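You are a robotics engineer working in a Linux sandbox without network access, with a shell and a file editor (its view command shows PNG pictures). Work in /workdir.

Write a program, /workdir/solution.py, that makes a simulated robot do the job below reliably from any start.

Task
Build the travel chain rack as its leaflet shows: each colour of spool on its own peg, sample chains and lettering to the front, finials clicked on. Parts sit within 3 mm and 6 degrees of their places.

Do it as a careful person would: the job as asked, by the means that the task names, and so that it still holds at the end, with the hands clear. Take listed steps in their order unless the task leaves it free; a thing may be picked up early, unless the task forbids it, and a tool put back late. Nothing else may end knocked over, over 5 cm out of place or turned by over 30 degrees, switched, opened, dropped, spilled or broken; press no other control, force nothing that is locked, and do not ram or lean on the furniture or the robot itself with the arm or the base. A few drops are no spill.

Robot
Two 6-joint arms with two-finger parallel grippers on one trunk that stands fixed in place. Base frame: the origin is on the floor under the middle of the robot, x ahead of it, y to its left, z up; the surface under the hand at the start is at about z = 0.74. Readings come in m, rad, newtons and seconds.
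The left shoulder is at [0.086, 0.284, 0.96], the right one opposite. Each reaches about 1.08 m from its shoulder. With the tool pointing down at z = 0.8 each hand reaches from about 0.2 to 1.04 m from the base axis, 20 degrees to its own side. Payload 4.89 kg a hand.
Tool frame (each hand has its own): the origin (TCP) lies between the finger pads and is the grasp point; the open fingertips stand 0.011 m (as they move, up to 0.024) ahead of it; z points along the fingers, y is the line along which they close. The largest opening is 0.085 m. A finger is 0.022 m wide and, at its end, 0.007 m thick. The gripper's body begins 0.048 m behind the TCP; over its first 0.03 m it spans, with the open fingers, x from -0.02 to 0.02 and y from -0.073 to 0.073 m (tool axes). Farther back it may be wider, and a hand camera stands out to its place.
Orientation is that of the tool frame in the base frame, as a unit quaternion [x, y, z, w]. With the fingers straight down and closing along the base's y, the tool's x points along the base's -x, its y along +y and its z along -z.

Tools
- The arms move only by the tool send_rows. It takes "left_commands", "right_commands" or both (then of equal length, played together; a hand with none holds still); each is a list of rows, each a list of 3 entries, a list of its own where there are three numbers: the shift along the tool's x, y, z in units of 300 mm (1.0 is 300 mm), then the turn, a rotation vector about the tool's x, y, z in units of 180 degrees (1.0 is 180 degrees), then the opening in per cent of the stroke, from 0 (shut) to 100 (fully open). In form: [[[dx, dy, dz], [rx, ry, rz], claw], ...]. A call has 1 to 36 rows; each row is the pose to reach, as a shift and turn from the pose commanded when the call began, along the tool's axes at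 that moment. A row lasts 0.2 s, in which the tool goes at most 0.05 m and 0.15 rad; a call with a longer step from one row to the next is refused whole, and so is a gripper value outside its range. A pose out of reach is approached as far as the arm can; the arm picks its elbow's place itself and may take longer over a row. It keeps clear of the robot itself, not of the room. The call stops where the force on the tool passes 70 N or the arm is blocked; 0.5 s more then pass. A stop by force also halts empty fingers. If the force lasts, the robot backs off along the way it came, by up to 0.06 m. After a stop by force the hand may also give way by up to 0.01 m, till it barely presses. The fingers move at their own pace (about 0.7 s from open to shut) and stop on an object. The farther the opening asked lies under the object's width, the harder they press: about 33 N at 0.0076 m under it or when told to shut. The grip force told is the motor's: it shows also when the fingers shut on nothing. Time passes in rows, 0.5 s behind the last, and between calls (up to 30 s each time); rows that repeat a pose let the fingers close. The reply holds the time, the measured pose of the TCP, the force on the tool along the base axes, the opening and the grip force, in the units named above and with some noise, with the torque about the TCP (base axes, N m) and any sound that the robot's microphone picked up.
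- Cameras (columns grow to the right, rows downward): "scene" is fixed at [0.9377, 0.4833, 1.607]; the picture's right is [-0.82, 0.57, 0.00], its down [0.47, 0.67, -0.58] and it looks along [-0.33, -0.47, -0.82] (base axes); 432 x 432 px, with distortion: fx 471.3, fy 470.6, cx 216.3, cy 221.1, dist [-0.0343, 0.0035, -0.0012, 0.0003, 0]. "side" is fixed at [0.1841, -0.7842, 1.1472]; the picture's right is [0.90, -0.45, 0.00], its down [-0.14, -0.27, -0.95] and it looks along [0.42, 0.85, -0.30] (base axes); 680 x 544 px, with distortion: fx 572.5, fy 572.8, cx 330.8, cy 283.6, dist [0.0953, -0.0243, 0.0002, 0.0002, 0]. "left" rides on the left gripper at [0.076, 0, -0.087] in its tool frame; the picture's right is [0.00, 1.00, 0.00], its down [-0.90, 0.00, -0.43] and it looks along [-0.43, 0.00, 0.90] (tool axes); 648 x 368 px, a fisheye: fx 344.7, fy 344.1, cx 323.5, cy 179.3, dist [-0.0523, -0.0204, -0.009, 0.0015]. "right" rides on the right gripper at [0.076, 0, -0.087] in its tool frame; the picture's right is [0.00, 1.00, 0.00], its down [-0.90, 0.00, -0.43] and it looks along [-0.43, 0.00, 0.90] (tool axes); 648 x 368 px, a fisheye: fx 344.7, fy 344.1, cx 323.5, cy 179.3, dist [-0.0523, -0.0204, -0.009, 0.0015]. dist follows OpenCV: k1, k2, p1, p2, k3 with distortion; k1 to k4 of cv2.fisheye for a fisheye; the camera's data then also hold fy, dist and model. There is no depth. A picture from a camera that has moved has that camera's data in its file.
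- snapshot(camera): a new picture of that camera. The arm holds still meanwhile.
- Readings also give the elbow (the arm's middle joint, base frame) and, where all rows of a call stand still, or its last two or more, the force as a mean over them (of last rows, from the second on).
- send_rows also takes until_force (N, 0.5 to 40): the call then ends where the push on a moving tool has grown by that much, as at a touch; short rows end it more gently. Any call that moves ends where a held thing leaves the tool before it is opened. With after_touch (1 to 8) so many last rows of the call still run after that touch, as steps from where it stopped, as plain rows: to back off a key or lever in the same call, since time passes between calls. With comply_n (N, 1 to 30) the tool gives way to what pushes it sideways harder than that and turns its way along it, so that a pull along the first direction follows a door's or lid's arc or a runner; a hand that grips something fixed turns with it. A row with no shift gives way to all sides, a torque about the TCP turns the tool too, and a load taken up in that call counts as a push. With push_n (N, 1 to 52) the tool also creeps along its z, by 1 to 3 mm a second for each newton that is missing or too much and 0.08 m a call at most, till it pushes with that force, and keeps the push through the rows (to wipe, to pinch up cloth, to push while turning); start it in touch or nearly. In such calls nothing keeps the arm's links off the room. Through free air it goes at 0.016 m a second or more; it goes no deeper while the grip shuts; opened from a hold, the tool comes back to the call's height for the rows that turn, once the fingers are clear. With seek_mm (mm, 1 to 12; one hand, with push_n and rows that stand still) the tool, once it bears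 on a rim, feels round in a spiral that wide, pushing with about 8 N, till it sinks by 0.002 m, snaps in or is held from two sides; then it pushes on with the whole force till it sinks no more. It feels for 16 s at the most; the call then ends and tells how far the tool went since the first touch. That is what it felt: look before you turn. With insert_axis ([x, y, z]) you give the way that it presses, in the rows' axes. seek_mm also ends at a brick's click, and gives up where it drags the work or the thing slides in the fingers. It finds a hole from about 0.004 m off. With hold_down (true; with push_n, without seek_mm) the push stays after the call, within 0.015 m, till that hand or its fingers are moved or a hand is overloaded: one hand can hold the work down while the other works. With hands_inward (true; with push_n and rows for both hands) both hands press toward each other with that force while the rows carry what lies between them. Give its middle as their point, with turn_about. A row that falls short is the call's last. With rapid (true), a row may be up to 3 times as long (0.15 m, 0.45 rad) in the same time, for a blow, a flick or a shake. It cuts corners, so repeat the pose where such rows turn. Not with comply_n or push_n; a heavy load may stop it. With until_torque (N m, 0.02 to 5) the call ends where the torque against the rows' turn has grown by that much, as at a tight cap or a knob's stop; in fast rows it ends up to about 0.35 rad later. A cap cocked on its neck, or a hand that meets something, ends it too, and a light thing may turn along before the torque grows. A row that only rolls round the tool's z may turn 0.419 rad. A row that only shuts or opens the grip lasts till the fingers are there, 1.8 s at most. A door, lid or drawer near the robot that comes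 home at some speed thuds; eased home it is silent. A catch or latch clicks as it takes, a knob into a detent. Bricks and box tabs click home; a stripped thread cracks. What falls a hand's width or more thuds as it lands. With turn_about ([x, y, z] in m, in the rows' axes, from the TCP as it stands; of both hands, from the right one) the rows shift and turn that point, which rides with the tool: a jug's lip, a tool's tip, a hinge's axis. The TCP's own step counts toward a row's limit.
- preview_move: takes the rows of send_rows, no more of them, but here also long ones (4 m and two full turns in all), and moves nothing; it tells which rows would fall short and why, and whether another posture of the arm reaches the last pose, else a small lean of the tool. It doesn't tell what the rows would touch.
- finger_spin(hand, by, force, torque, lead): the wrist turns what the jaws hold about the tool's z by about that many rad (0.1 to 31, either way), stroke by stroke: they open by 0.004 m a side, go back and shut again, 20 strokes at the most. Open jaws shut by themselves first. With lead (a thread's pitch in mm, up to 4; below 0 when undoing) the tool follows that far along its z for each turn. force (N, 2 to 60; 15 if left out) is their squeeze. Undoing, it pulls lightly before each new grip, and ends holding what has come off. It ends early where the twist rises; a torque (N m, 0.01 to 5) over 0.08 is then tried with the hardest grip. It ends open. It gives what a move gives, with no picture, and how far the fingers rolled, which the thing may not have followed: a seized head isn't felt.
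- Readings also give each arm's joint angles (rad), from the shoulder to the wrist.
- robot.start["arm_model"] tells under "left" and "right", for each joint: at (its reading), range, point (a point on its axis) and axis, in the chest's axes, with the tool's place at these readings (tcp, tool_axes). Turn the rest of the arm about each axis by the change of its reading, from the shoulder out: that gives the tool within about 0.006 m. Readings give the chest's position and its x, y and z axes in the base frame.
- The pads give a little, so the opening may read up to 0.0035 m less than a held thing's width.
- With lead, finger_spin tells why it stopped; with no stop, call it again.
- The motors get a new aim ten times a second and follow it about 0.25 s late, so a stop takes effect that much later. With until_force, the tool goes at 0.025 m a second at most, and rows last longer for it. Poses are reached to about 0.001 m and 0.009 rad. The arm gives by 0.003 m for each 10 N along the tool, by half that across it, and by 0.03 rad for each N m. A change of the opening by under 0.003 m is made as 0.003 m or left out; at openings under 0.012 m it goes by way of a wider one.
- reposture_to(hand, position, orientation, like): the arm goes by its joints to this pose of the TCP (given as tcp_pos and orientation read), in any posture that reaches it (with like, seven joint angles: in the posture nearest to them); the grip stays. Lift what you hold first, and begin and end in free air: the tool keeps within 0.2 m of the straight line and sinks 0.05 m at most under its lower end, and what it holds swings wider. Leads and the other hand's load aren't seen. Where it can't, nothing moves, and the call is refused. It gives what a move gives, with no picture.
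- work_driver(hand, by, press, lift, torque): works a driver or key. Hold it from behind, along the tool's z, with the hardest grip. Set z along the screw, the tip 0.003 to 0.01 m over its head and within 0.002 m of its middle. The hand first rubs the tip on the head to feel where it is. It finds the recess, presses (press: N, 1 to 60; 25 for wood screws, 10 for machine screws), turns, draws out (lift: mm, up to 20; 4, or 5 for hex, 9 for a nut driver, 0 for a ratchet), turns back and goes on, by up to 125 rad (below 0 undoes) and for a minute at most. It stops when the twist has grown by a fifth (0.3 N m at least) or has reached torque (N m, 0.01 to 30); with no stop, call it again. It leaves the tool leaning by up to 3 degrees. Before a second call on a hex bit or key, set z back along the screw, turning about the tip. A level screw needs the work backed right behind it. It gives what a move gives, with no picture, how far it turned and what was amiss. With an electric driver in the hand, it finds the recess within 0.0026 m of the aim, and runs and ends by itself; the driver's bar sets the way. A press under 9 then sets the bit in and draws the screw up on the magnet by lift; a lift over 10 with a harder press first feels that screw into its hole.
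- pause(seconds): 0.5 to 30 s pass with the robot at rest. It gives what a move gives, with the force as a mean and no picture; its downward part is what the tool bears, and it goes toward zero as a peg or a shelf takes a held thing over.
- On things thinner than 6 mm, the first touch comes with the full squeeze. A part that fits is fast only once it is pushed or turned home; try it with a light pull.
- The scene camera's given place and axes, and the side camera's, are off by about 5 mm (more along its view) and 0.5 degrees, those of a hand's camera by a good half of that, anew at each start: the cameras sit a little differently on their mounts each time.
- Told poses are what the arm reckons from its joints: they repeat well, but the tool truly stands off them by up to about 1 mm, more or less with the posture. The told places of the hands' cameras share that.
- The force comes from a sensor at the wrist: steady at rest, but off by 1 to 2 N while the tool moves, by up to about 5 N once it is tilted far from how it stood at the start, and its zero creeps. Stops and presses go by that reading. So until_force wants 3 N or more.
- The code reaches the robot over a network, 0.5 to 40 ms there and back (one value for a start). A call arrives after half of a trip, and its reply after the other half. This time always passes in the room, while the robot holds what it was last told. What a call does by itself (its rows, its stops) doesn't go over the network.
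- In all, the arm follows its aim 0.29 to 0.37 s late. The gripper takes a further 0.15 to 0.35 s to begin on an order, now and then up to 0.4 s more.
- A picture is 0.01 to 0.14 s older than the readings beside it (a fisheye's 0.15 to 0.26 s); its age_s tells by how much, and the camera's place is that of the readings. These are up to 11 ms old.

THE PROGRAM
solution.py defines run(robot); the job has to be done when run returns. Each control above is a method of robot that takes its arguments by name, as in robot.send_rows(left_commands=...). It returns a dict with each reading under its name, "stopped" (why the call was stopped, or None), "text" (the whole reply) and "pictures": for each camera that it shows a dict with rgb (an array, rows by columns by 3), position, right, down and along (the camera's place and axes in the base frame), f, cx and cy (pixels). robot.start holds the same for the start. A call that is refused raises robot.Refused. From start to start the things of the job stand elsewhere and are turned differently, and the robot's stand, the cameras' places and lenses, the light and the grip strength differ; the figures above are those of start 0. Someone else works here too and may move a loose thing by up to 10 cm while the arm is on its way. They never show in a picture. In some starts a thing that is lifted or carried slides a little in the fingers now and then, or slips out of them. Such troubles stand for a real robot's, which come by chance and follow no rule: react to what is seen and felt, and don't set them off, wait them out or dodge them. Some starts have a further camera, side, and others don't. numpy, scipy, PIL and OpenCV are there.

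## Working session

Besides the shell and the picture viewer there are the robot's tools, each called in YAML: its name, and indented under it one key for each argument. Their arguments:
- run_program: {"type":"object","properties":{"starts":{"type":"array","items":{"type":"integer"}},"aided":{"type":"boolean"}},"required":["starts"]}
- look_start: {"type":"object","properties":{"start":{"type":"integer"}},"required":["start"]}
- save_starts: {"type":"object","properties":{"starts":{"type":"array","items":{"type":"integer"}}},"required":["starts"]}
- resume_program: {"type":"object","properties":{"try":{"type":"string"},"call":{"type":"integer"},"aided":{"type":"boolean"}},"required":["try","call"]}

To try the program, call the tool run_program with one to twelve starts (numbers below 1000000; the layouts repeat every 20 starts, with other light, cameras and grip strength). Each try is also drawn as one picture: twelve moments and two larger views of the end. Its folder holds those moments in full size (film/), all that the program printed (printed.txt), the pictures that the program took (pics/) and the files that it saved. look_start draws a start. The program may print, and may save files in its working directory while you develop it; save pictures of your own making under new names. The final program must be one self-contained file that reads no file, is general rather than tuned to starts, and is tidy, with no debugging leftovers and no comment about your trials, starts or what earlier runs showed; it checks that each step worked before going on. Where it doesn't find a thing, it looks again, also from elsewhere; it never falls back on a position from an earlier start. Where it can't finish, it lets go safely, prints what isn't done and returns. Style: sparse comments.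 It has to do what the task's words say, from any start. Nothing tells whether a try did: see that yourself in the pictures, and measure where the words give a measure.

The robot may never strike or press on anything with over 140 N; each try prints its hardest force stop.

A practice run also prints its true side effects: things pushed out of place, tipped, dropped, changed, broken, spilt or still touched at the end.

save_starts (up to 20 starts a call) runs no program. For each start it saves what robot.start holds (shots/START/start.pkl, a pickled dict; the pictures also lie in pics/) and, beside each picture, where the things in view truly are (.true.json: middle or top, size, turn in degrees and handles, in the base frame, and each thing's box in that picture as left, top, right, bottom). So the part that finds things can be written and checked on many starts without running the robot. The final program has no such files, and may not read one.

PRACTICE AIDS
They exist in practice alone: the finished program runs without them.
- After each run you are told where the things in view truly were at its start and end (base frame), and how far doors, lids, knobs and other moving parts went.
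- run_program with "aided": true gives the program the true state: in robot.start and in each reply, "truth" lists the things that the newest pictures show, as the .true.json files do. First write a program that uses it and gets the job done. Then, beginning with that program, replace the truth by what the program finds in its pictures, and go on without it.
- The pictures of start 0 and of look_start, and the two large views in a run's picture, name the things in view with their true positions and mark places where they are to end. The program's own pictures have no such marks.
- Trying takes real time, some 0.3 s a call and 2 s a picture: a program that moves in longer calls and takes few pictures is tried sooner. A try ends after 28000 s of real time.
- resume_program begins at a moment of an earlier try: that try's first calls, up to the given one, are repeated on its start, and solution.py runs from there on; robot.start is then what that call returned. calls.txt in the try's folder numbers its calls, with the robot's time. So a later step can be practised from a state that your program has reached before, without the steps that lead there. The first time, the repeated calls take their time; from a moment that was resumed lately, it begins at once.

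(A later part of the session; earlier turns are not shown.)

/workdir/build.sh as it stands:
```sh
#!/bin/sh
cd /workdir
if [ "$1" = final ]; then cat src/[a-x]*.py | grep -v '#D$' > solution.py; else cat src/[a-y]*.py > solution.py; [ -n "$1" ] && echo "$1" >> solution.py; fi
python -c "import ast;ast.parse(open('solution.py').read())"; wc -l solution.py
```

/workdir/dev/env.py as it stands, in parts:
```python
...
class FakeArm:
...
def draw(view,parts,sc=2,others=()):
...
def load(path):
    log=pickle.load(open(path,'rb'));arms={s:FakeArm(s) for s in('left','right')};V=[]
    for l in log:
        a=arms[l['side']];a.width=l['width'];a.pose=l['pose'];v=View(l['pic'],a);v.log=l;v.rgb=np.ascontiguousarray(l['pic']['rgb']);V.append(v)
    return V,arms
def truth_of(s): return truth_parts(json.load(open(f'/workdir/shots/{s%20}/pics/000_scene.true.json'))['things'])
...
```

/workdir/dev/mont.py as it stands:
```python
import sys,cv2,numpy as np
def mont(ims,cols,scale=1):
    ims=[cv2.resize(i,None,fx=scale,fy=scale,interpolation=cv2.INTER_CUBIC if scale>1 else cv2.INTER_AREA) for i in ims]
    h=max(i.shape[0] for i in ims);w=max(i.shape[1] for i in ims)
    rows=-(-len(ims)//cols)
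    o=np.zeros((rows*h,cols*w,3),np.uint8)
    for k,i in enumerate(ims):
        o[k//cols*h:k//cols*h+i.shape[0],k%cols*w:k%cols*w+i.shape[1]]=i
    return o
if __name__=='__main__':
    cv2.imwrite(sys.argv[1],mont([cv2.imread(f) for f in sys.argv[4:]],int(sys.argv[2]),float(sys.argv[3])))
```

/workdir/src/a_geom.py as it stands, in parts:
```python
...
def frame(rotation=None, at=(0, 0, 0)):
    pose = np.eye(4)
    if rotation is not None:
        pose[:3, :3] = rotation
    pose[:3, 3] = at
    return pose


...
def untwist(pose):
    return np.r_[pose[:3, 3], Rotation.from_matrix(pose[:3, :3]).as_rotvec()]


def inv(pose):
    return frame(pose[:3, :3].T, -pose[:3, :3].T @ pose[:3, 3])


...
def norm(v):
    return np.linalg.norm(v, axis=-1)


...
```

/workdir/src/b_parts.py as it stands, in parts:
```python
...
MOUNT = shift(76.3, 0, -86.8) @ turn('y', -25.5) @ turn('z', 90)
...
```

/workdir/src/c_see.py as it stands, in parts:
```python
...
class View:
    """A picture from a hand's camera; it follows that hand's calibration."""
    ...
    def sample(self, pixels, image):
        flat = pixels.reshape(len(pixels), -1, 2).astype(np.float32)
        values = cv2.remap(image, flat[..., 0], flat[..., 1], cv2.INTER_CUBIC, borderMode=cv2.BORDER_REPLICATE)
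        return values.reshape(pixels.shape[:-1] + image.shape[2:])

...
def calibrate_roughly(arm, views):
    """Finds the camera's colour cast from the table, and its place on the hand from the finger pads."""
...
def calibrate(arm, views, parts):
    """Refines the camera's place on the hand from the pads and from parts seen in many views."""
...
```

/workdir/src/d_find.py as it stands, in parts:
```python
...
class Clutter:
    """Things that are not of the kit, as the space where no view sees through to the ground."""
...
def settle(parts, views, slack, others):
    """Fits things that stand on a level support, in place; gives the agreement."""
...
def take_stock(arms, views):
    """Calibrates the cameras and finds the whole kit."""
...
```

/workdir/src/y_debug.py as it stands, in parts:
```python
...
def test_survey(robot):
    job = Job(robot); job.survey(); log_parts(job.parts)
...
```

View /workdir/runs/019_start142/film.png

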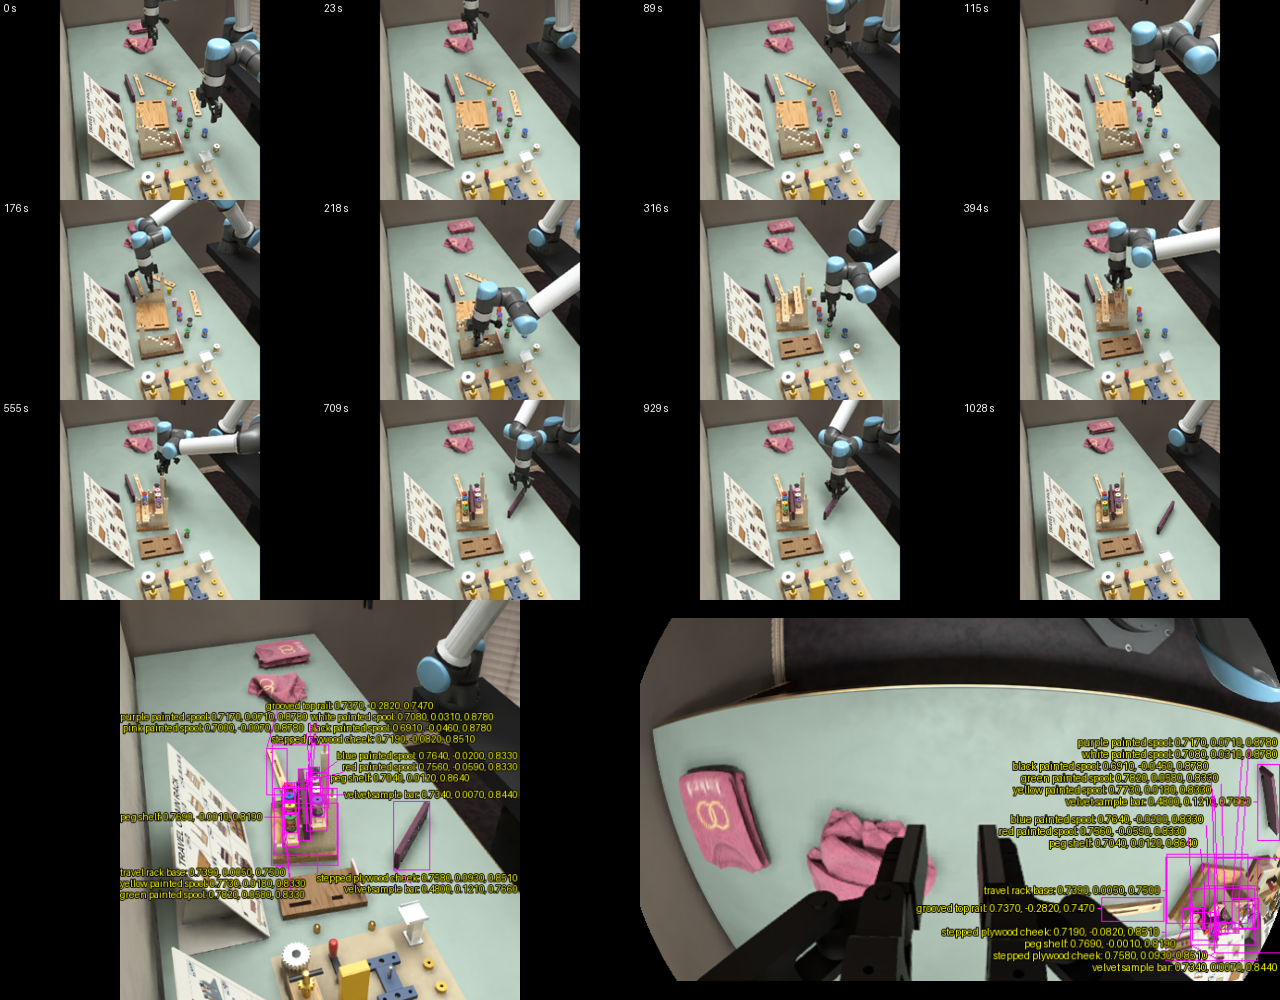

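```bash
cd /workdir && export OMP_NUM_THREADS=1 && cat runs/019_start141/pics/004_left.json | tr -d ' \n' | cut -c1-700; echo; ls -l --time-style=full-iso runs/019_start14[0-9]/pics/004_left.png runs/019_start14[0-9]/film.png | awk '{print $7,$9}' | cut -c1-8,19-60| sort; ls -l --time-style=full-iso runs/019_start141/pics/*.png | tail -15 | awk '{print $7,$9}' | cut -c1-8,19-60; cat dev/det9.py dev/plan1.py
```

```text
{"position":[0.7399,0.5704,1.1728],"right":[1.0,-0.0072,0.0021],"down":[-0.0075,-0.9834,0.1813],"along":[0.0008,-0.1813,-0.9834],"f":344.7,"cx":323.5,"cy":179.3,"fy":344.1,"dist":[-0.0523,-0.0204,-0.009,0.0015],"model":"fisheye","age_s":0.218}

00:00:00 runs/019_start140/film.png
00:00:00 runs/019_start141/film.png
00:00:00 runs/019_start141/pics/004_left.png
00:00:00 runs/019_start142/film.png
00:00:00 runs/019_start142/pics/004_left.png
00:00:00 runs/019_start143/film.png
00:00:00 runs/019_start143/pics/004_left.png
00:00:00 runs/019_start144/film.png
00:00:00 runs/019_start144/pics/004_left.png
00:00:00 runs/019_start145/film.png
00:00:00 runs/019_start145/pics/004_left.png
00:00:00 runs/019_start146/film.png
00:00:00 runs/019_start146/pics/004_left.png
00:00:00 runs/019_start147/film.png
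00:00:00 runs/019_start147/pics/004_left.png
00:00:00 runs/019_start148/film.png
00:00:00 runs/019_start149/film.png
00:00:00 runs/019_start141/pics/033_right.png
00:00:00 runs/019_start141/pics/036_right.png
00:00:00 runs/019_start141/pics/041_right.png
00:00:00 runs/019_start141/pics/043_right.png
00:00:00 runs/019_start141/pics/046_right.png
00:00:00 runs/019_start141/pics/048_right.png
00:00:00 runs/019_start141/pics/050_right.png
00:00:00 runs/019_start141/pics/053_right.png
00:00:00 runs/019_start141/pics/055_right.png
00:00:00 runs/019_start141/pics/060_left.png
00:00:00 runs/019_start141/pics/063_left.png
00:00:00 runs/019_start141/pics/065_left.png
00:00:00 runs/019_start141/pics/068_left.png
00:00:00 runs/019_start141/pics/070_left.png
00:00:00 runs/019_start141/pics/072_left.png
from env import *
for d in sys.argv[1:]:
    V=run_views(d)[:13];A={s:FakeArm(s) for s in('left','right')};old=[v.parts for v in V if v.parts][0]
    for v in V: v.arm=A[v.arm.side]
    t0=time.time();P=take_stock(A.values(),V);T=truth_of(int(d[9:]))
    bad=[t.name for t in T if not any(p.name==t.name and norm(p.middle-t.middle)<3 and (t.kind not in('bar','base') or p.pose[:3,0]@t.pose[:3,0]>.99) for p in P)]
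    print(d,round(time.time()-t0),bad,[(p.kind[0],round(min(norm(p.middle-q.middle) for q in old))) for p in P if p.kind in('finial','easel')],[float(s) for s,_,p in [x for x in DBG if isinstance(x,list)][-1][:4]],[l.split()[-1] for l in LOG['text'][-4:]],flush=True)
from env import *
# dry planning of the whole job from recorded surveys
class Rob: pass
def world(d):
    V,P=surveyed(d);r=Rob();r.start=pickle.load(open(f'shots/{int(d[9:])%20}/start.pkl','rb'));job=Job(r)
    job.parts=[p for p in P if p.kind not in('easel','leaflet') or p.middle[0]<1060];job.clutter=Clutter(V,job.parts);return job
if __name__=='__main__':
  for d in sys.argv[1:]:
    job=world(d);t0=time.time()
    for _ in range(25):
        steps=job.steps_left()
        if not steps: break
        steps = [step for step in steps if step.kind == steps[0].kind in ('cheek', 'finial')] or steps[:1]
        t,p,step=job.choose(steps)
        if t[-1].arm is not job.arm: job.arms.reverse()
        if len(sys.argv)==2 or not step or p.seat or len(t)>2 or plan_cost(t)>(3.2 if p.kind in('bar','finial') else 2): print(d[9:],p.name,p.seat,step and step.seat,describe(t),flush=True)
        p.pose,p.seat=t[-1].pose,step and step.seat
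        if step:p.pose=job.seat_of(step)
    print(d[9:],'time',round(time.time()-t0))
```

```bash
cd /workdir && export OMP_NUM_THREADS=1 && cat > dev/pics.py <<'EOF'
from env import *
import resource
def pic_views(d,n0=0,n1=None,A=None,width=85.3):
    A=A or {s:FakeArm(s) for s in('left','right')};V=[]
    for f in [f for f in sorted(glob.glob(f'/workdir/runs/{d}/pics/*.png')) if '/000_' not in f][n0:n1]:
        pic=json.load(open(f[:-3]+'json'));pic['rgb']=cv2.imread(f)[...,::-1].copy();a=A[f[:-4].split('_')[-1]]
        axes=Rotation.from_matrix(np.array([pic[k] for k in('right','down','along')]).T).as_matrix()
        a.pose=frame(axes,1000*np.array(pic['position']))@inv(MOUNT);a.width=width
        v=View(pic,a);v.rgb=pic['rgb'];V.append(v)
    return V,A
def rss(): return resource.getrusage(resource.RUSAGE_SELF).ru_maxrss//1024
if __name__=='__main__':
    d=sys.argv[1];V,A=pic_views(d,0,int(sys.argv[2]));print(rss())
    for n in range(13,len(V)+1,13):
        t0=time.time();P=take_stock(A.values(),V[:n]);print(n,round(time.time()-t0),'s',rss(),'MB',' '.join(f'{p.kind[:3]} {p.merit:.2f}' for p in P if p.merit),flush=True)
    c=Clutter(V,P);print(rss())
EOF
cd dev && python pics.py 019_start141 26
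```

```text
194
13 53 s 422 MB bas 0.72 sta 0.66 eas 0.63 bar 0.74 bar 0.70 she 0.63 she 0.57 rai 0.73 spo 0.61 spo 0.61 spo 0.57 spo 0.56 spo 0.55 spo 0.53 spo 0.53 spo 0.50 fin 0.99 fin 0.76
26 107 s 589 MB bas 0.81 sta 0.78 eas 0.77 bar 0.82 bar 0.81 she 0.74 she 0.69 rai 0.74 spo 0.77 spo 0.74 spo 0.73 spo 0.72 spo 0.71 spo 0.68 spo 0.60 spo 0.54 fin 0.98 fin 0.78
740
```

```bash
cd /workdir && export OMP_NUM_THREADS=1 && grep -c ' stock ' runs/01[1-8]*/log.txt | grep -v ':1$'; tail -qn1 runs/01[478]*/log.txt | awk '{printf "%s/%s ", $4,$6}'; echo; cd dev && cat > c141.py <<'EOF'
from pics import *
V,A=pic_views(sys.argv[1],0,13)
for s,a in A.items():
    calibrate_roughly(a,[v for v in V if v.arm is a]);print(s,'rough',untwist(inv(MOUNT)@a.mount)*DEG)
    a.mount=MOUNT.copy()
P=take_stock(A.values(),V)
pickle.dump(({s:(a.mount,a.cast) for s,a in A.items()},[(p.kind,p.pose,p.colour,p.seat) for p in P]),open('/workdir/v/c141.pkl','wb'))
cv2.imwrite('/workdir/v/a.png',mont([draw(V[i],P,1.3,P) for i in (2,4,7,8)],2))
for k in range(4):
    for s,a in A.items():
        print(s,untwist(inv(MOUNT)@a.mount)*DEG);calibrate(a,[v for v in V if v.arm is a],P)
    print([round(float(settle([p],V,2,P)),2) for p in P if p.kind not in('easel','leaflet')])
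T=truth_of(int(sys.argv[1][9:]));print([min(norm(p.middle-t.middle) for p in P if p.name==t.name).round(1).item() for t in T])
EOF
python c141.py 019_start141
```

```text
runs/011_start40/log.txt:0
runs/011_start42/log.txt:0
runs/011_start44/log.txt:0
runs/011_start46/log.txt:0
runs/011_start48/log.txt:0
runs/011_start49/log.txt:0
runs/011_start51/log.txt:0
runs/011_start54/log.txt:0
runs/011_start55/log.txt:0
runs/011_start56/log.txt:0
runs/011_start58/log.txt:0
runs/011_start59/log.txt:0
runs/013_start64/log.txt:2
runs/016_start130/log.txt:0
1686.59/111.09 1791.31/117.15 1676.20/107.53 1746.75/120.73 1894.96/151.20 1734.04/113.49 1648.76/120.02 1671.58/109.95 1937.92/157.90 1815.16/82.76 1755.15/118.90 1729.94/118.11 2222.56/137.32 2810.38/261.92 2086.87/146.98 4478.10/1204.98 2073.57/163.61 1774.39/131.88 2695.33/289.35 4328.19/508.54 1331.35/164.59 1616.84/175.68 
left rough [ 1.25 -2.2   2.05  0.   -0.   -0.03]
right rough [ 0.69  2.33  0.77 -0.   -0.   -0.29]
left [ 0.98 -2.31  2.07 -0.06  0.11 -0.07]
right [-0.21  1.88  0.96 -0.23  0.37 -0.4 ]
[0.83, 0.83, 0.78, 0.78, 0.64, 0.8, 0.78, 0.66, 0.72, 0.71, 0.78, 0.73, 0.77, 0.51, 0.73, 0.62, 0.78, 0.6, 0.99, 0.76]
left [ 0.95 -2.31  2.08 -0.06  0.12 -0.07]
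right [-0.23  1.87  0.96 -0.24  0.38 -0.41]
[0.83, 0.83, 0.77, 0.78, 0.64, 0.8, 0.77, 0.65, 0.72, 0.71, 0.78, 0.73, 0.77, 0.51, 0.73, 0.63, 0.78, 0.6, 0.99, 0.76]
left [ 0.96 -2.31  2.08 -0.06  0.12 -0.07]
right [-0.23  1.87  0.96 -0.24  0.38 -0.41]
[0.83, 0.83, 0.78, 0.78, 0.63, 0.8, 0.77, 0.66, 0.72, 0.71, 0.79, 0.73, 0.77, 0.49, 0.73, 0.63, 0.77, 0.6, 0.99, 0.76]
left [ 0.96 -2.31  2.08 -0.06  0.12 -0.07]
right [-0.23  1.87  0.96 -0.24  0.38 -0.41]
[0.82, 0.83, 0.78, 0.78, 0.63, 0.8, 0.78, 0.65, 0.72, 0.71, 0.79, 0.73, 0.77, 0.49, 0.73, 0.62, 0.78, 0.6, 0.99, 0.76]
[1.4, 2.4, 1.9, 1.3, 1.2, 1.5, 1.8, 1.8, 2.3, 887.5, 2.3, 1.5, 1.4, 0.9, 1.8, 0.7]
```

View /workdir/v/a.png

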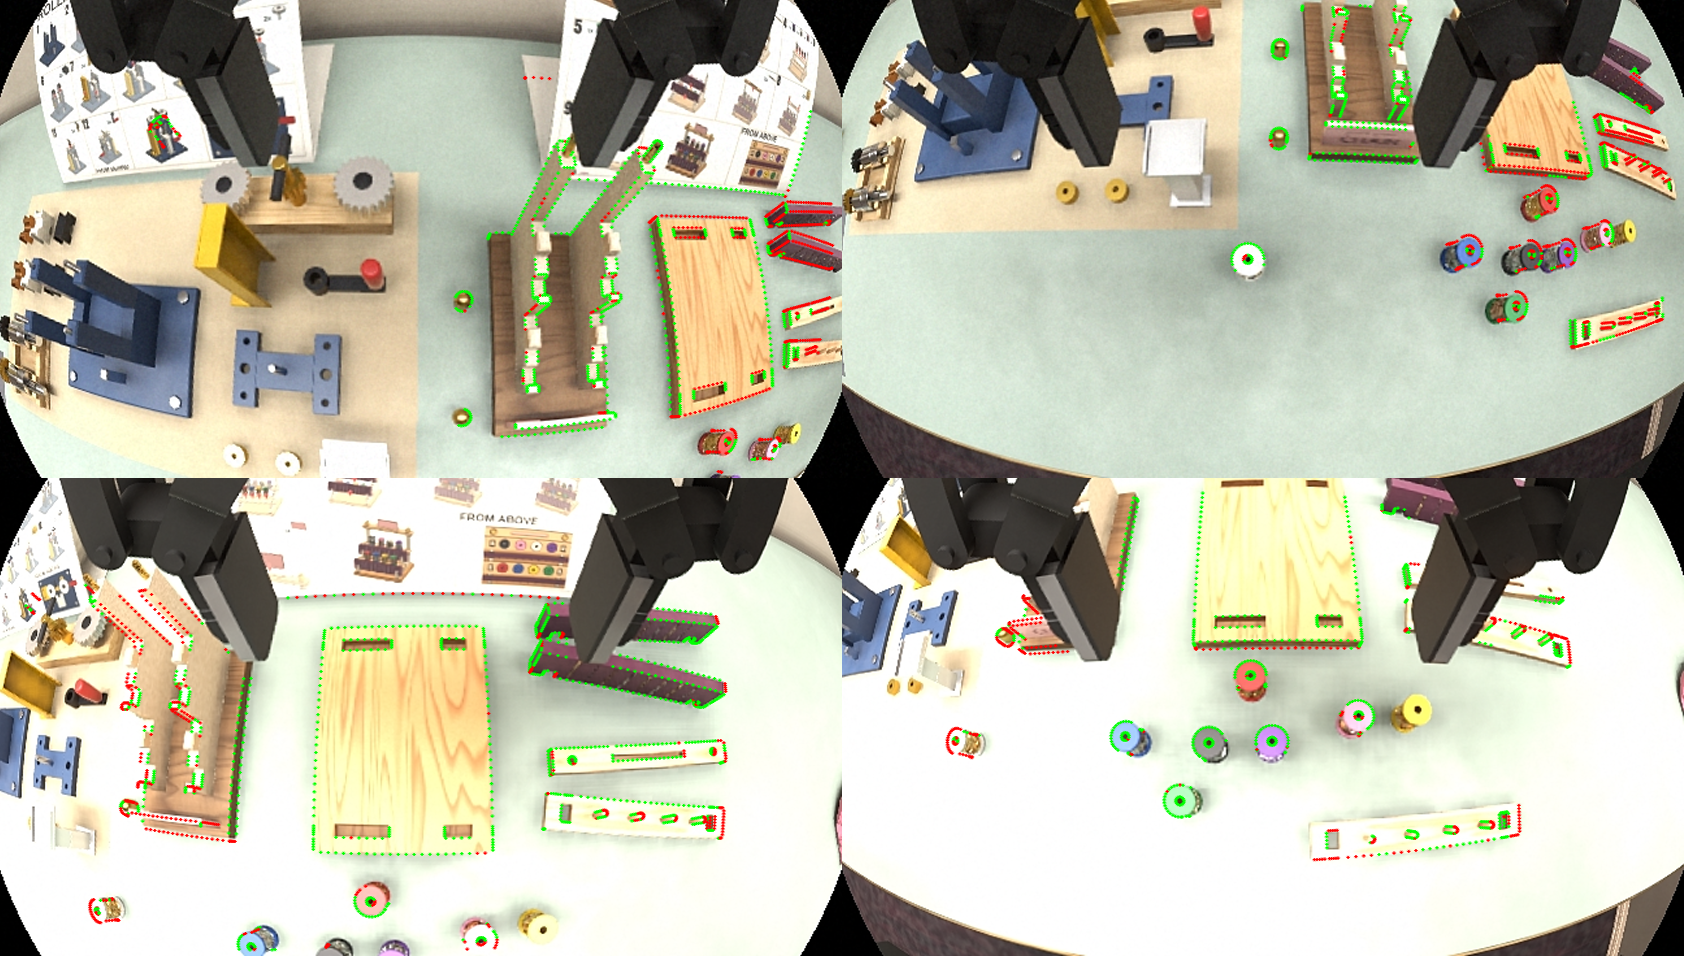

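```bash
cd /workdir && cat >> src/y_debug.py <<'EOF'
def test_usage(robot):
    import resource, time
    global find
    t0, plain = time.time(), find
    def noisy(sample, *a, **k):
        print(sample.kind, round(time.time() - t0), round(time.process_time()), resource.getrusage(resource.RUSAGE_SELF).ru_maxrss // 1024, end='; ', flush=True)
        return plain(sample, *a, **k)
    find = noisy
    print('limits', resource.getrlimit(resource.RLIMIT_AS), resource.getrlimit(resource.RLIMIT_CPU), flush=True)
    test_survey(robot)
    print('end', round(time.time() - t0), resource.getrusage(resource.RUSAGE_SELF).ru_maxrss // 1024)
EOF
./build.sh 'TEST = test_usage'
```

```text
1972 solution.py
```

run_program:
  starts: [141]
  aided: true

```text
start 141: the program ran to its end; ended at 123 s after 58 calls; force stops 0; side effects: none; picture: runs/020_start141/film.png
truly, at the start (base frame, m): travel rack base middle [0.693, -0.04, 0.75], turned 1.0 degrees; stepped plywood cheek middle [0.703, 0.21, 0.849], turned -90.0 degrees; stepped plywood cheek middle [0.702, 0.15, 0.849], turned -90.0 degrees; peg shelf middle [0.402, -0.181, 0.758], turned 92.0 degrees; velvet sample bar middle [0.753, -0.277, 0.766], turned -99.0 degrees; peg shelf middle [0.607, -0.284, 0.758], turned -97.0 degrees; velvet sample bar middle [0.815, -0.289, 0.766], turned -87.0 degrees; red painted spool middle [0.542, -0.016, 0.762], turned 89.0 degrees; blue painted spool middle [0.488, 0.093, 0.762], turned 113.0 degrees; yellow painted spool middle [0.512, -0.164, 0.762], turned 127.0 degrees; green painted spool middle [0.433, 0.042, 0.762], turned 82.0 degrees; black painted spool middle [0.483, 0.018, 0.762], turned -116.0 degrees; pink painted spool middle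 [0.507, -0.109, 0.762], turned -40.0 degrees; white painted spool middle [0.482, 0.293, 0.762], turned -14.0 degrees; purple painted spool middle [0.484, -0.035, 0.762], turned 108.0 degrees; grooved top rail middle [0.672, -0.292, 0.747], turned -88.0 degrees
truly, at the end (base frame, m): travel rack base middle [0.693, -0.04, 0.75], turned 1.0 degrees; stepped plywood cheek middle [0.703, 0.21, 0.849], turned -90.0 degrees; stepped plywood cheek middle [0.702, 0.15, 0.849], turned -90.0 degrees; peg shelf middle [0.402, -0.181, 0.758], turned 92.0 degrees; velvet sample bar middle [0.753, -0.277, 0.766], turned -99.0 degrees; peg shelf middle [0.607, -0.284, 0.758], turned -97.0 degrees; velvet sample bar middle [0.815, -0.289, 0.766], turned -87.0 degrees; red painted spool middle [0.542, -0.016, 0.762], turned 89.0 degrees; blue painted spool middle [0.488, 0.093, 0.762], turned 113.0 degrees; yellow painted spool middle [0.512, -0.164, 0.762], turned 127.0 degrees; green painted spool middle [0.433, 0.042, 0.762], turned 82.0 degrees; black painted spool middle [0.483, 0.018, 0.762], turned -116.0 degrees; pink painted spool middle [0.507, -0.109, 0.762], turned -40.0 degrees; white painted spool middle [0.482, 0.293, 0.762], turned -14.0 degrees; purple painted spool middle [0.484, -0.035, 0.762], turned 108.0 degrees; grooved top rail middle [0.672, -0.292, 0.747], turned -88.0 degrees
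limits (-1, -1) (-1, -1)
base 80 2 213; stand 87 9 273; easel 107 29 285; bar 117 39 382; shelf 122 44 382; rail 129 52 382; spool 133 56 382; finial 140 62 382; base 250 71 425; stand 261 82 489; easel 294 115 500; bar 308 129 581; shelf 314 136 581; rail 326 148 581; spool 334 155 581; finial 346 168 581; end 364 731
```

```bash
cd /workdir && export OMP_NUM_THREADS=1 && cat src/d_hunt.py; grep -n "shades\|\.masks\|\.soft" src/*.py | cut -c1-140; cat dev/h.sh; ls v/*.pkl | wc -l; ls v | head -5; cat dev/suite.py | head -30
```

```text
class Hunt:
    """Looks for a part that may lie any way, on or against other things."""
    CELL, BLURS = 4.0, (7, 5, 3.5, 2.5, 1.5)

    def __init__(self, part, views, known, clutter):
        self.part, self.views, self.known, self.clutter = part, views, known, clutter
        self.random = np.random.default_rng(0)
        self.body = part.solid.core
        if part.colour:
            self.body = np.concatenate([ring(12) * 11.5 + (0, 0, z) for z in (2, 41)])
        self.masks = [self.mask(view) for view in views]
        self.maps = [self.borders(view, mask) for view, mask in zip(views, self.masks)]

    def mask(self, view):
        """Where the view shows the part's colour and no known thing accounts for it."""
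        mask = coloured(view, self.part.colour or self.part.kind).copy()
        for kind in {other.kind for other in self.known}:
            covered = 1 - view.beside([other for other in self.known if other.kind == kind])
            mask *= 1 - 0.55 * covered * coloured(view, kind)
        return mask

    def borders(self, view, mask):
        """At each blur: the slope of the mask, and the picture's edges beside it."""
        edges = edges_of(view.hue, mask, 0.04)
        stack = np.dstack([*np.gradient(mask)[::-1], edges.real, edges.imag]) * view.clear[..., None]
        return [cv2.GaussianBlur(stack, (0, 0), blur) for blur in self.BLURS]

    def mass(self, points):
        """How far the views agree that the part fills these points."""
        total, seen = 0, 1e-6
        for view, mask in zip(self.views, self.masks):
            stack = np.dstack([np.log(0.1 + cv2.GaussianBlur(mask, (0, 0), 2)) * view.clear, view.clear])
            values = view.sample(view.project(points), stack).reshape(-1, 2)
            total, seen = total + values[:, 0], seen + np.abs(values[:, 1])
        mass, points = np.exp(np.minimum(total / seen, 0)) * np.clip(seen - 1.2, 0, 1), points.reshape(-1, 3)
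        for other in self.known:
            near = ((points > other.bounds[0]) & (points < other.bounds[1])).all(1)
            mass[near] *= 1 - 0.7 * (other.distance(points[near]) < 0)
        mass *= np.clip(self.clutter.distance(points) / 60 + 0.4, 0.2, 1)
        return mass * (points[:, 2] > TABLE)

    def seeds(self, count):
        """Poses, in several places, that put as much of the part as may be where its colour shows."""
        solid = self.part.solid
        low = np.r_[self.part.middle[:2] - 240, TABLE - self.CELL / 2]
        axes = [np.arange(a, a + span - 1, self.CELL) for a, span in zip(low, (480, 480, 240))]
        points = grid(*axes)
        mass = self.mass(points.reshape(len(axes[0]), -1, 3)).reshape([*map(len, axes)])
        odds = (mass ** 6 / (ndimage.uniform_filter(mass ** 4, 15) + 1e-4)).ravel()
        body, spans = self.body - solid.middle, np.ptp(solid.core, axis=0) + 4
        turns = Rotation.random(2500, self.random).as_matrix()
        middles = self.random.choice(points, len(turns), p=odds / odds.sum())
        middles -= np.einsum('nij,nj->ni', turns, self.random.choice(body, len(turns)))
        scores = np.zeros(len(turns))
        for size in np.geomspace(16, 2, 70):
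            step = self.random.normal(size=(len(turns), 6)) * size * self.strides()
            tried = turns @ Rotation.from_rotvec(step[:, 3:]).as_matrix(), middles + step[:, :3]
            cells = (body @ tried[0].transpose(0, 2, 1) + tried[1][:, None] - low) / self.CELL
            sights = unit([view.eye for view in self.views] - tried[1][:, None]) @ tried[0]
            score = ndimage.map_coordinates(mass, cells.T, order=0).mean(0) * (np.abs(sights) / spans).mean((1, 2)) ** 0.4
            better = score > scores
            turns[better], middles[better], scores[better] = tried[0][better], tried[1][better], score[better]
        seeds = []
        for k in np.argsort(-scores):
            seed = self.part.at(frame(turns[k], middles[k]) @ shift(*-solid.middle))
            near = [other for other in seeds if norm(other.middle - seed.middle) < solid.radius / 2 + 20]
            if len(seeds) < count and len(near) < 2 + solid.radius / 25:
                if all(other.distance(apply(seed.pose, self.body)).max() > 3 for other in near):
                    seeds.append(seed)
        return [seed.pose for seed in seeds]

    def strides(self):
        """Steps along and about the part's axes that move it about equally."""
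        spans = (self.part.solid.high - self.part.solid.low) ** 2
        return 0.5 * np.r_[1, 1, 1, 3 / np.sqrt(spans.sum() - spans)]

    def refined(self, pose):
        """The pose drawn onto the borders of the part's colour, from coarse to fine."""
        solid = self.part.solid
        for level, blur in enumerate(self.BLURS):
            sights = []
            for view, maps in zip(self.views, self.maps):
                rows = solid.outline(apply(inv(pose), view.eye))
                rows = rows[::len(rows) // 90 + 1]
                rows = rows[view.shows(apply(pose, rows[:, 0]), self.known)]
                if len(rows) and blur < solid.radius / 6:
                    along, out = view.project(apply(pose, rows[:, 0] + [rows[:, 1], rows[:, 2]])) - view.project(apply(pose, rows[:, 0]))
                    across = unit(along)[:, ::-1] * (1, -1)
                    doubled = (across @ (1j, 1)) ** 2
                    weights = np.c_[-2 * across * np.sign((across * out).sum(1))[:, None], doubled.real, doubled.imag]
                    sights.append((view, maps[level], rows[:, 0] - solid.middle, weights))
            centred, mean, spread = pose @ shift(*solid.middle), np.zeros(6), 1.5 * blur * self.strides()
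            for _ in range(3 if sights else 0):
                steps = mean + spread * self.random.normal(size=(100, 6))
                turns = centred[:3, :3] @ Rotation.from_rotvec(steps[:, 3:]).as_matrix()
                score = np.zeros(len(steps))
                for view, image, points, weights in sights:
                    pixels = view.project(points @ turns.transpose(0, 2, 1) + apply(centred, steps[:, :3])[:, None])
                    score += (view.sample(pixels, image) * weights).sum((1, 2))
                best = steps[np.argsort(-score)[:10]]
                mean, spread = best.mean(0), (best.std(0) + 0.3 * spread) / 1.2
            pose = centred @ twist(mean) @ shift(*-solid.middle)
        return pose

    def fitted(self, pose, level=False):
        part = self.part.at(pose)
        slack = np.r_[1, 1, 1, np.degrees(2 * self.strides()[3:]) * (np.abs(pose[2, :3]) if level else 1)]
        move, share = fit([part], self.views, pose @ shift(*part.solid.middle), slack, self.known)
        part.pose = move @ pose
        skin = apply(part.pose, part.solid.skin)
        possible = skin[:, 2].min() > TABLE - 10 and not overlaps(part, self.known, 0.25)
        part.merit = possible * self.clutter.discount(part) * merit_of(part, share, self.views, self.known)
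        if min(skin[:, 2].min() - TABLE, clearance(skin, self.known, 9)) > 3 + part.solid.radius / 25:
            part.merit *= 0.75
        # turned over, a part hides edges that would tell against it
        part.merit += 0.03 * part.pose[2, 2] + (0.02 if level else -0.07)
        part.share = share  #D
        return part

    def find(self):
        def best():
            return max(found, key=lambda part: part.merit).pose

        found = [self.fitted(pose) for pose in (self.part.pose, self.part.origin)]
        found += [self.fitted(self.refined(seed)) for seed in [self.part.origin, *self.seeds(24)]]
        centre = shift(*(self.body.min(0) + self.body.max(0)) / 2)
        for axis in 'xyz':
            found.append(self.fitted(self.refined(best())))
            found.append(self.fitted(best() @ centre @ turn(axis, 180) @ inv(centre)))
        if self.part.kind in ROUND:
            lying = shift(*(best() @ centre)[:3, 3]) @ turn('z', bearing(best()[:, 2])) @ turn('y', 90)
            found.append(self.fitted(lying @ inv(centre), level=True))
        return sorted(found, key=lambda part: -part.merit)


src/c_see.py:8:        self.soft = cv2.GaussianBlur(np.array(picture['rgb'], np.float32), (0, 0), 0.6)
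src/c_see.py:12:        self.arm, self.width, self.masks = arm, arm.width, {}
src/c_see.py:25:    def shades(self):
src/c_see.py:27:        return np.log(self.soft + 8) @ self.SHADES
src/c_see.py:31:        """The shades against those of the table."""
src/c_see.py:32:        hue = self.shades - self.arm.cast
src/c_see.py:39:        rows, columns = self.soft.shape[:2]
src/c_see.py:45:        mask = np.ones(self.soft.shape[:2], np.float32)
src/c_see.py:61:        inside = ((pixels > rim) & (pixels < np.array(self.soft.shape[1::-1]) - 1 - rim)).all(-1)
src/c_see.py:112:        colour = view.sample(lines[:, :, None] + beside, view.soft).mean(2)
src/c_see.py:206:    shades = np.concatenate([view.shades[view.soft.max(-1) < 248][::15] for view in views])
src/c_see.py:207:    shades = shades[shades[:, 2] > 4.4]
src/c_see.py:208:    count, reds, blues = np.histogram2d(*shades[:, :2].T, 80, [(-0.4, 0.4)] * 2)
src/c_see.py:210:    arm.cast = np.median(shades[norm(shades[:, :2] - (reds[red], blues[blue]) - 0.005) < 0.04], 0)
src/d_find.py:42:    if kind not in view.masks:
src/d_find.py:43:        burnt = np.float32(view.soft[..., :2].sum(-1) > 480) * (kind in PALE)
src/d_find.py:44:        view.masks[kind] = np.maximum(likeness(view.hue, kind) * (1 - likeness(view.hue, 'table')), 0.8 * burnt)
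src/d_find.py:45:    return view.masks[kind]
src/d_find.py:133:        levels, burnt = np.log(view.soft + 8) - (red, 0, blue), view.soft > 248
src/d_hunt.py:11:        self.masks = [self.mask(view) for view in views]
src/d_hunt.py:12:        self.maps = [self.borders(view, mask) for view, mask in zip(views, self.masks)]
src/d_hunt.py:31:        for view, mask in zip(self.views, self.masks):
export OMP_NUM_THREADS=1; cd /workdir; set -f
python dev/hunt2.py 0 2 "$@" > v/h0.txt 2>&1 & python dev/hunt2.py 1 2 "$@" > v/h1.txt 2>&1; wait; sort v/h0.txt v/h1.txt
47
a.png
a1.png
a2.png
a25.png
a32.png
from env import *
# builds v/suite/*.pkl from the hunts of a run
os.makedirs('v/suite',exist_ok=True)
for d in sorted(glob.glob('/workdir/runs/'+sys.argv[1])):
    d=d.split('/')[-1];L=pickle.load(open(f'runs/{d}/log.pkl','rb'));n=Counter()
    for i,l in enumerate(L):
        for kind,colour,pose,nv,others in l.get('hunts',[]):
            if nv!=4 or n[kind,colour]>=4 or kind=='base': continue
            n[kind,colour]+=1;T=[]
            for m in L[i-3:i+1]:
                for t in m['truth'] or []:
                    if isinstance(t,dict):
                        w=t['name'].split()[0]
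                        if KIND.get(w,w)==(colour or kind) and not any(k==kind and norm(Part(k,p).middle-np.array(t['centre'])*1e3)<8 for k,p,_,_ in others): T.append((np.array(t['centre'])*1e3,t.get('tilt')))
            pickle.dump(dict(run=d,views=L[i-3:i+1],kind=kind,colour=colour,**(dict(pose=pose[0],origin=pose[1]) if isinstance(pose,tuple) else dict(pose=pose)),others=others,true=T[-1] if T else None),open(f'v/suite/{d[:3]}_{d[9:]}_{i:03d}_{colour or kind}.pkl','wb'))
    if n:
        cal={l['side']:l['cal'] for l in L};V=[mk_view(dict(l,cal=cal[l['side']])) for l in L[:13]] if all(c[2] is not None for c in cal.values()) else surveyed(d)[0];c=Clutter(V,[v.parts for v in V if v.parts][0]);pickle.dump((c.bounds,np.float16(c.field)),open(f'v/clut_{d}.pkl','wb'))
```

```bash
cd /workdir && export OMP_NUM_THREADS=1 && ls -d runs/01[2-8]*/log.pkl | sed 's/runs\///; s/\/log.pkl//' | awk -F'start' '{a[$2%20]=a[$2%20]" "$0} END{for(i=0;i<20;i++) print i, a[i]}' | sed 's/_start/_/g'; python dev/plan1.py 017_start122 | cut -c1-200 | grep -v spool
```

```text
0  012_60 015_120
1  013_61 014_101
2  012_62 015_122 017_122
3  013_63 014_103
4  013_64 014_104
5  012_65 015_125 017_125
6  012_66 015_126 017_126 018_126
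7  013_67 014_107
8  013_68 014_108
9  013_69 014_109
10  014_110 015_130 016_130 017_130
11  014_111 015_131 017_131
12  012_72 013_72
13  014_113 015_133 017_133
14  014_114 015_134 017_114
15  012_75 015_135 017_135 018_135
16  012_76
17  014_117 015_137
18  012_78 013_78
19  014_119Traceback (most recent call last):
  File "/workdir/dev/plan1.py", line 14, in <module>
    t,p,step=job.choose(steps)
             ~~~~~~~~~~^^^^^^^
  File "/workdir/src/g_job.py", line 415, in choose
    for ways in self.ways(steps):
                ~~~~~~~~~^^^^^^^
  File "/workdir/src/g_job.py", line 393, in ways
    yield to_seats(Planner.transfer, loose)
          ~~~~~~~~^^^^^^^^^^^^^^^^^^^^^^^^^
  File "/workdir/src/g_job.py", line 380, in to_seats
    return [(method(self.planner(part), part, goals(step)), part, step) for part in parts for step in steps]
                                              ~~~~~^^^^^^
  File "/workdir/src/g_job.py", line 377, in goals
    return [self.seat_of(step) @ twin for twin in twins(step.kind)]
            ~~~~~~~~~~~~^^^^^^
  File "/workdir/src/g_job.py", line 295, in seat_of
    left, right = (apply(part.pose, offset * (0, 1, 1)) for part, offset in zip(supports, offsets))
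    ^^^^^^^^^^^
ValueError: not enough values to unpack (expected 2, got 0)
```

```bash
cd /workdir && export OMP_NUM_THREADS=1 && sed -i "s/job.clutter=Clutter(V,job.parts);return job/job.clutter=Clutter(V,job.parts);job.of_kind('base')[0].seat=(0,0,0);return job/" dev/plan1.py && python dev/plan1.py 017_start122 | cut -c1-200 | grep -v spool; grep "plan bar" runs/01?_start{62,122}/log.txt | cut -c6-220
```

```text
122 cheek None (-90, 0, 8) cost 1.14 left [0.00 10.0 75.0] (c0.1 lean 10 open 32 drop 0 roll -2 str 612) (c0.4 lean 10 open 16 drop 0 roll 165 str 763)
122 cheek (-90, 0, 8) (90, 0, 8) cost 1.47 right [0.00 10.0 65.0] (c0.2 lean 10 open 32 drop 0 roll -152 str 667) (c0.7 lean 10 open 16 drop 0 roll -142 str 789)
122 cheek None (-90, 0, 8) cost 0.96 left [0.00 10.0 65.0] (c0.0 lean 10 open 32 drop 0 roll 3 str 600) (c0.4 lean 10 open 16 drop 0 roll 165 str 761)
122 shelf None (0, -31, 61) cost 0.89 left [20.0 0.00 12.8] (c0.1 lean 0 open 56 drop 0 roll 71 str 487) (c0.1 lean 0 open 40 drop 0 roll 83 str 716)
122 shelf None (0, 35, 106) cost 0.96 left [-20.0 0.00 12.8] (c0.1 lean 0 open 56 drop 0 roll 10 str 766) (c0.1 lean 0 open 40 drop 0 roll 82 str 662)
122 bar None (0, 4.2, 78) cost 3.17 right [0.00 0.00 54.0] (c0.1 lean 0 open 36 drop 0 roll 93 str 655) (c1.1 lean 0 open 20 drop 3 roll -55 str 707)
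122 bar None None cost 0.93 right [34.0 0.00 42.0] (c0.4 lean 0 open 36 drop 0 roll 55 str 785) (c0.0 lean 0 open 20 drop 0 roll -14 str 450)
122 bar None (0, -61.2, 33) cost 3.31 right [0.00 0.00 54.0] (c0.0 lean 0 open 36 drop 0 roll -13 str 487) (c1.3 lean 0 open 20 drop 3 roll 123 str 745)
122 rail None (0, 66, 191) cost 0.75 right [-20.0 0.00 13.3] (c0.1 lean 0 open 46 drop 0 roll -89 str 575) (c0.0 lean 0 open 30 drop 0 roll -53 str 672)
122 finial None (90, 66, 205) cost 0.98 left [0.00 0.00 17.8] (c0.6 lean 0 open 38 drop 0 roll 6 str 513) (c0.0 lean 0 open 22 drop 0 roll -3 str 648)
122 finial None (-90, 66, 205) cost 0.42 left [0.00 0.00 17.8] (c0.0 lean 0 open 38 drop 0 roll -57 str 635) (c0.0 lean 0 open 22 drop 0 roll -2 str 707)
122 sign None (0, 66, 196) cost 0.23 left [0.00 0.00 38.0] (c0.1 lean 0 open 27 drop 0 roll 90 str 535) (c0.1 lean 0 open 11 drop 0 roll -100 str 677)
122 time 33
012_start62/log.txt:608s v73 == plan bar to (0, 4.2, 78) cost 2.36 right [-40.0 0.00 54.0] (c0.1 lean 0 open 36 drop 0 roll 96 str 666) (c1.3 lean 0 open 20 drop 3 roll -57 str 679)
012_start62/log.txt:648s v77 == plan bar to (0, -61.2, 33) cost 3.31 right [40.0 0.00 54.0] (c0.4 lean 0 open 36 drop 0 roll 55 str 784) (c1.8 lean 0 open 20 drop 3 roll 125 str 772)
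015_start122/log.txt:538s v72 == plan bar to (0, 4.2, 78) cost 2.36 right [40.0 0.00 54.0] (c0.1 lean 0 open 36 drop 0 roll -90 str 646) (c1.2 lean 0 open 20 drop 3 roll 127 str 735)
015_start122/log.txt:577s v76 == plan bar to (0, -61.2, 33) cost 3.12 right [40.0 0.00 54.0] (c0.4 lean 0 open 36 drop 0 roll 55 str 783) (c1.7 lean 0 open 20 drop 3 roll 125 str 772)
015_start122/log.txt:603s v81 == plan bar to (0, -61.2, 33) cost 3.12 right [40.0 0.00 54.0] (c0.4 lean 0 open 36 drop 0 roll 57 str 783) (c1.7 lean 0 open 20 drop 3 roll 125 str 772)
017_start122/log.txt:668s v76 == plan bar to (0, 4.2, 78) cost 3.21 right [0.00 0.00 54.0] (c0.1 lean 0 open 36 drop 0 roll 93 str 655) (c1.1 lean 0 open 20 drop 3 roll -55 str 706)
017_start122/log.txt:712s v80 == plan bar to None cost 0.92 right [34.0 0.00 42.0] (c0.4 lean 0 open 36 drop 0 roll 55 str 785) (c0.0 lean 0 open 20 drop 0 roll -14 str 450)
017_start122/log.txt:744s v85 == plan bar to None cost 0.92 right [34.0 0.00 42.0] (c0.4 lean 0 open 36 drop 0 roll 55 str 784) (c0.0 lean 0 open 20 drop 0 roll -14 str 450)
017_start122/log.txt:774s v87 == plan bar to (0, -61.2, 33) cost 3.52 right [0.00 0.00 54.0] (c0.0 lean 0 open 36 drop 0 roll -13 str 487) (c1.5 lean 0 open 20 drop 3 roll 123 str 744)
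```

```bash
cd /workdir && export OMP_NUM_THREADS=1 && python - <<'EOF'
import glob,re,collections
out=collections.defaultdict(list)
for f in sorted(glob.glob('runs/01[2-8]*/log.txt')):
    cur=None
    for l in open(f):
        if '== plan' in l:
            if cur: out[cur[0]].append(cur[1:])
            m=re.search(r'plan bar to \(.*?\) cost \S+ \w+ \[(\S+) \S+ (\S+)\]',l)
            cur=m and [(abs(float(m[1])),float(m[2])),0,'']
        elif cur:
            if 'inserted' in l: cur[1]+=1
            if 'SLIDE' in l: cur[2]+='s'
            if '== DROP' in l: cur[2]+='d'
            if 'slipped' in l: cur[2]+='X'
for k,v in out.items(): print(k,' '.join(f'{a}{b}' for a,b in v))
EOF
grep -h -A9 "plan bar" runs/014_start10[1347]/log.txt | grep -v move | head -0; for r in 014_start101 014_start107; do grep -v '   move' runs/$r/log.txt | grep -A12 "plan bar" | grep "in hand\|inserted\|confirm bar" | cut -d' ' -f2- | sed 's/-\?0\.00/0/g' | cut -c1-130; done
```

```text
(40.0, 54.0) 1 1 1 1 2 1 1 1 1 1 0X 0X 1 1 2 1 1 1 1 0d 2 0d 1 2 1 1 1 1 1 1 1 1 1 1 1 2 1 1 1 1 1 1 1 1 1 1 1 2 1 2 1 0d 1 1 1 1s 1 1 1 20 1 0d 1 0d 1 2 0d 16 1
(112.5, 26.0) 1
(12.5, 26.0) 1
(0.0, 54.0) 2 1 1 1 0X 2 0d 1s 1 1 1 0d 0sX 0X 1 1 1s 1
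(50.0, 26.0) 1 1
(107.8, 26.0) 1
v61 confirm bar 1 0.95 [-1.1 0.28 0 0 0 -0.09]
v62 in hand 0.86 [-0.35 -0.05 -0.01 0 0 0.09] 0.83 [-0.27 0 -1.2 0 0.05 0.13] 14.10
v63 in hand 0.96 [0.02 -0.04 -0.01 0 0 -0.01] 0.85 [2.7 -0.02 -1.0 0 -0.41 -0.01] 14.10
v63 inserted [0 0 0] 3.01 [-0.13 0.07 3.0] [0.29 -0.80 -0.50]
v64 confirm bar 1 0.83 [-0.83 0.10 0 0 0 -0.01]
v65 confirm bar 1 0.94 [-0.95 0.30 0 0 0 -0.06]
v66 in hand 0.80 [1.8 -0.08 -0.01 0 0 0.03] 0.83 [3.8 -0.08 -0.54 0 1.0 0.06] 14.10
v67 in hand 0.50 [0.55 0.01 -0.01 0 0 0.09] 0.97 [-2.3 0.06 0.79 0 6.8 0.02] 14.10
v67 inserted [0 0 0] 3.01 [-0.03 -0.43 3.0] [0.58 -0.71 -0.30]
v68 confirm bar 1 0.95 [-0.54 -0.43 0 0 0 -0.09]
v61 confirm bar 1 0.96 [-0.16 0.17 0 0 0 0.08]
v62 in hand 0.89 [0.26 0.01 0 0 0 -0.02] 0.89 [0.20 0 0.56 0 0.13 -0.02] 14.10
v63 in hand 0.85 [0 0.01 0 0 0 0.03] 0.83 [-0.01 0.02 -0.23 0 0.16 0.03] 14.10
v63 inserted [0 0 0] 2.80 [0.20 -0.64 2.8] [0.09 0.60 -1.0]
v64 confirm bar 1 0.91 [-0.09 0.17 0 0 0 0.14]
v65 confirm bar 1 0.95 [0.08 -0.45 0 0 0 -0.10]
v66 in hand 0.96 [0.01 -0.08 0.01 0 0 0.04] 0.96 [-0.05 -0.10 0.89 0 0.01 0.02] 14.10
v67 in hand 0.92 [0.05 0.02 0 0 0 0.01] 0.97 [2.8 0.02 -0.29 0 -0.44 -0.01] 14.10
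v67 inserted [0 0 0] 2.98 [-0.13 -0.36 3.0] [0.19 0.40 -0.50]
v68 confirm bar 1 0.93 [-0.65 0.01 0 0 0 0.01]
```

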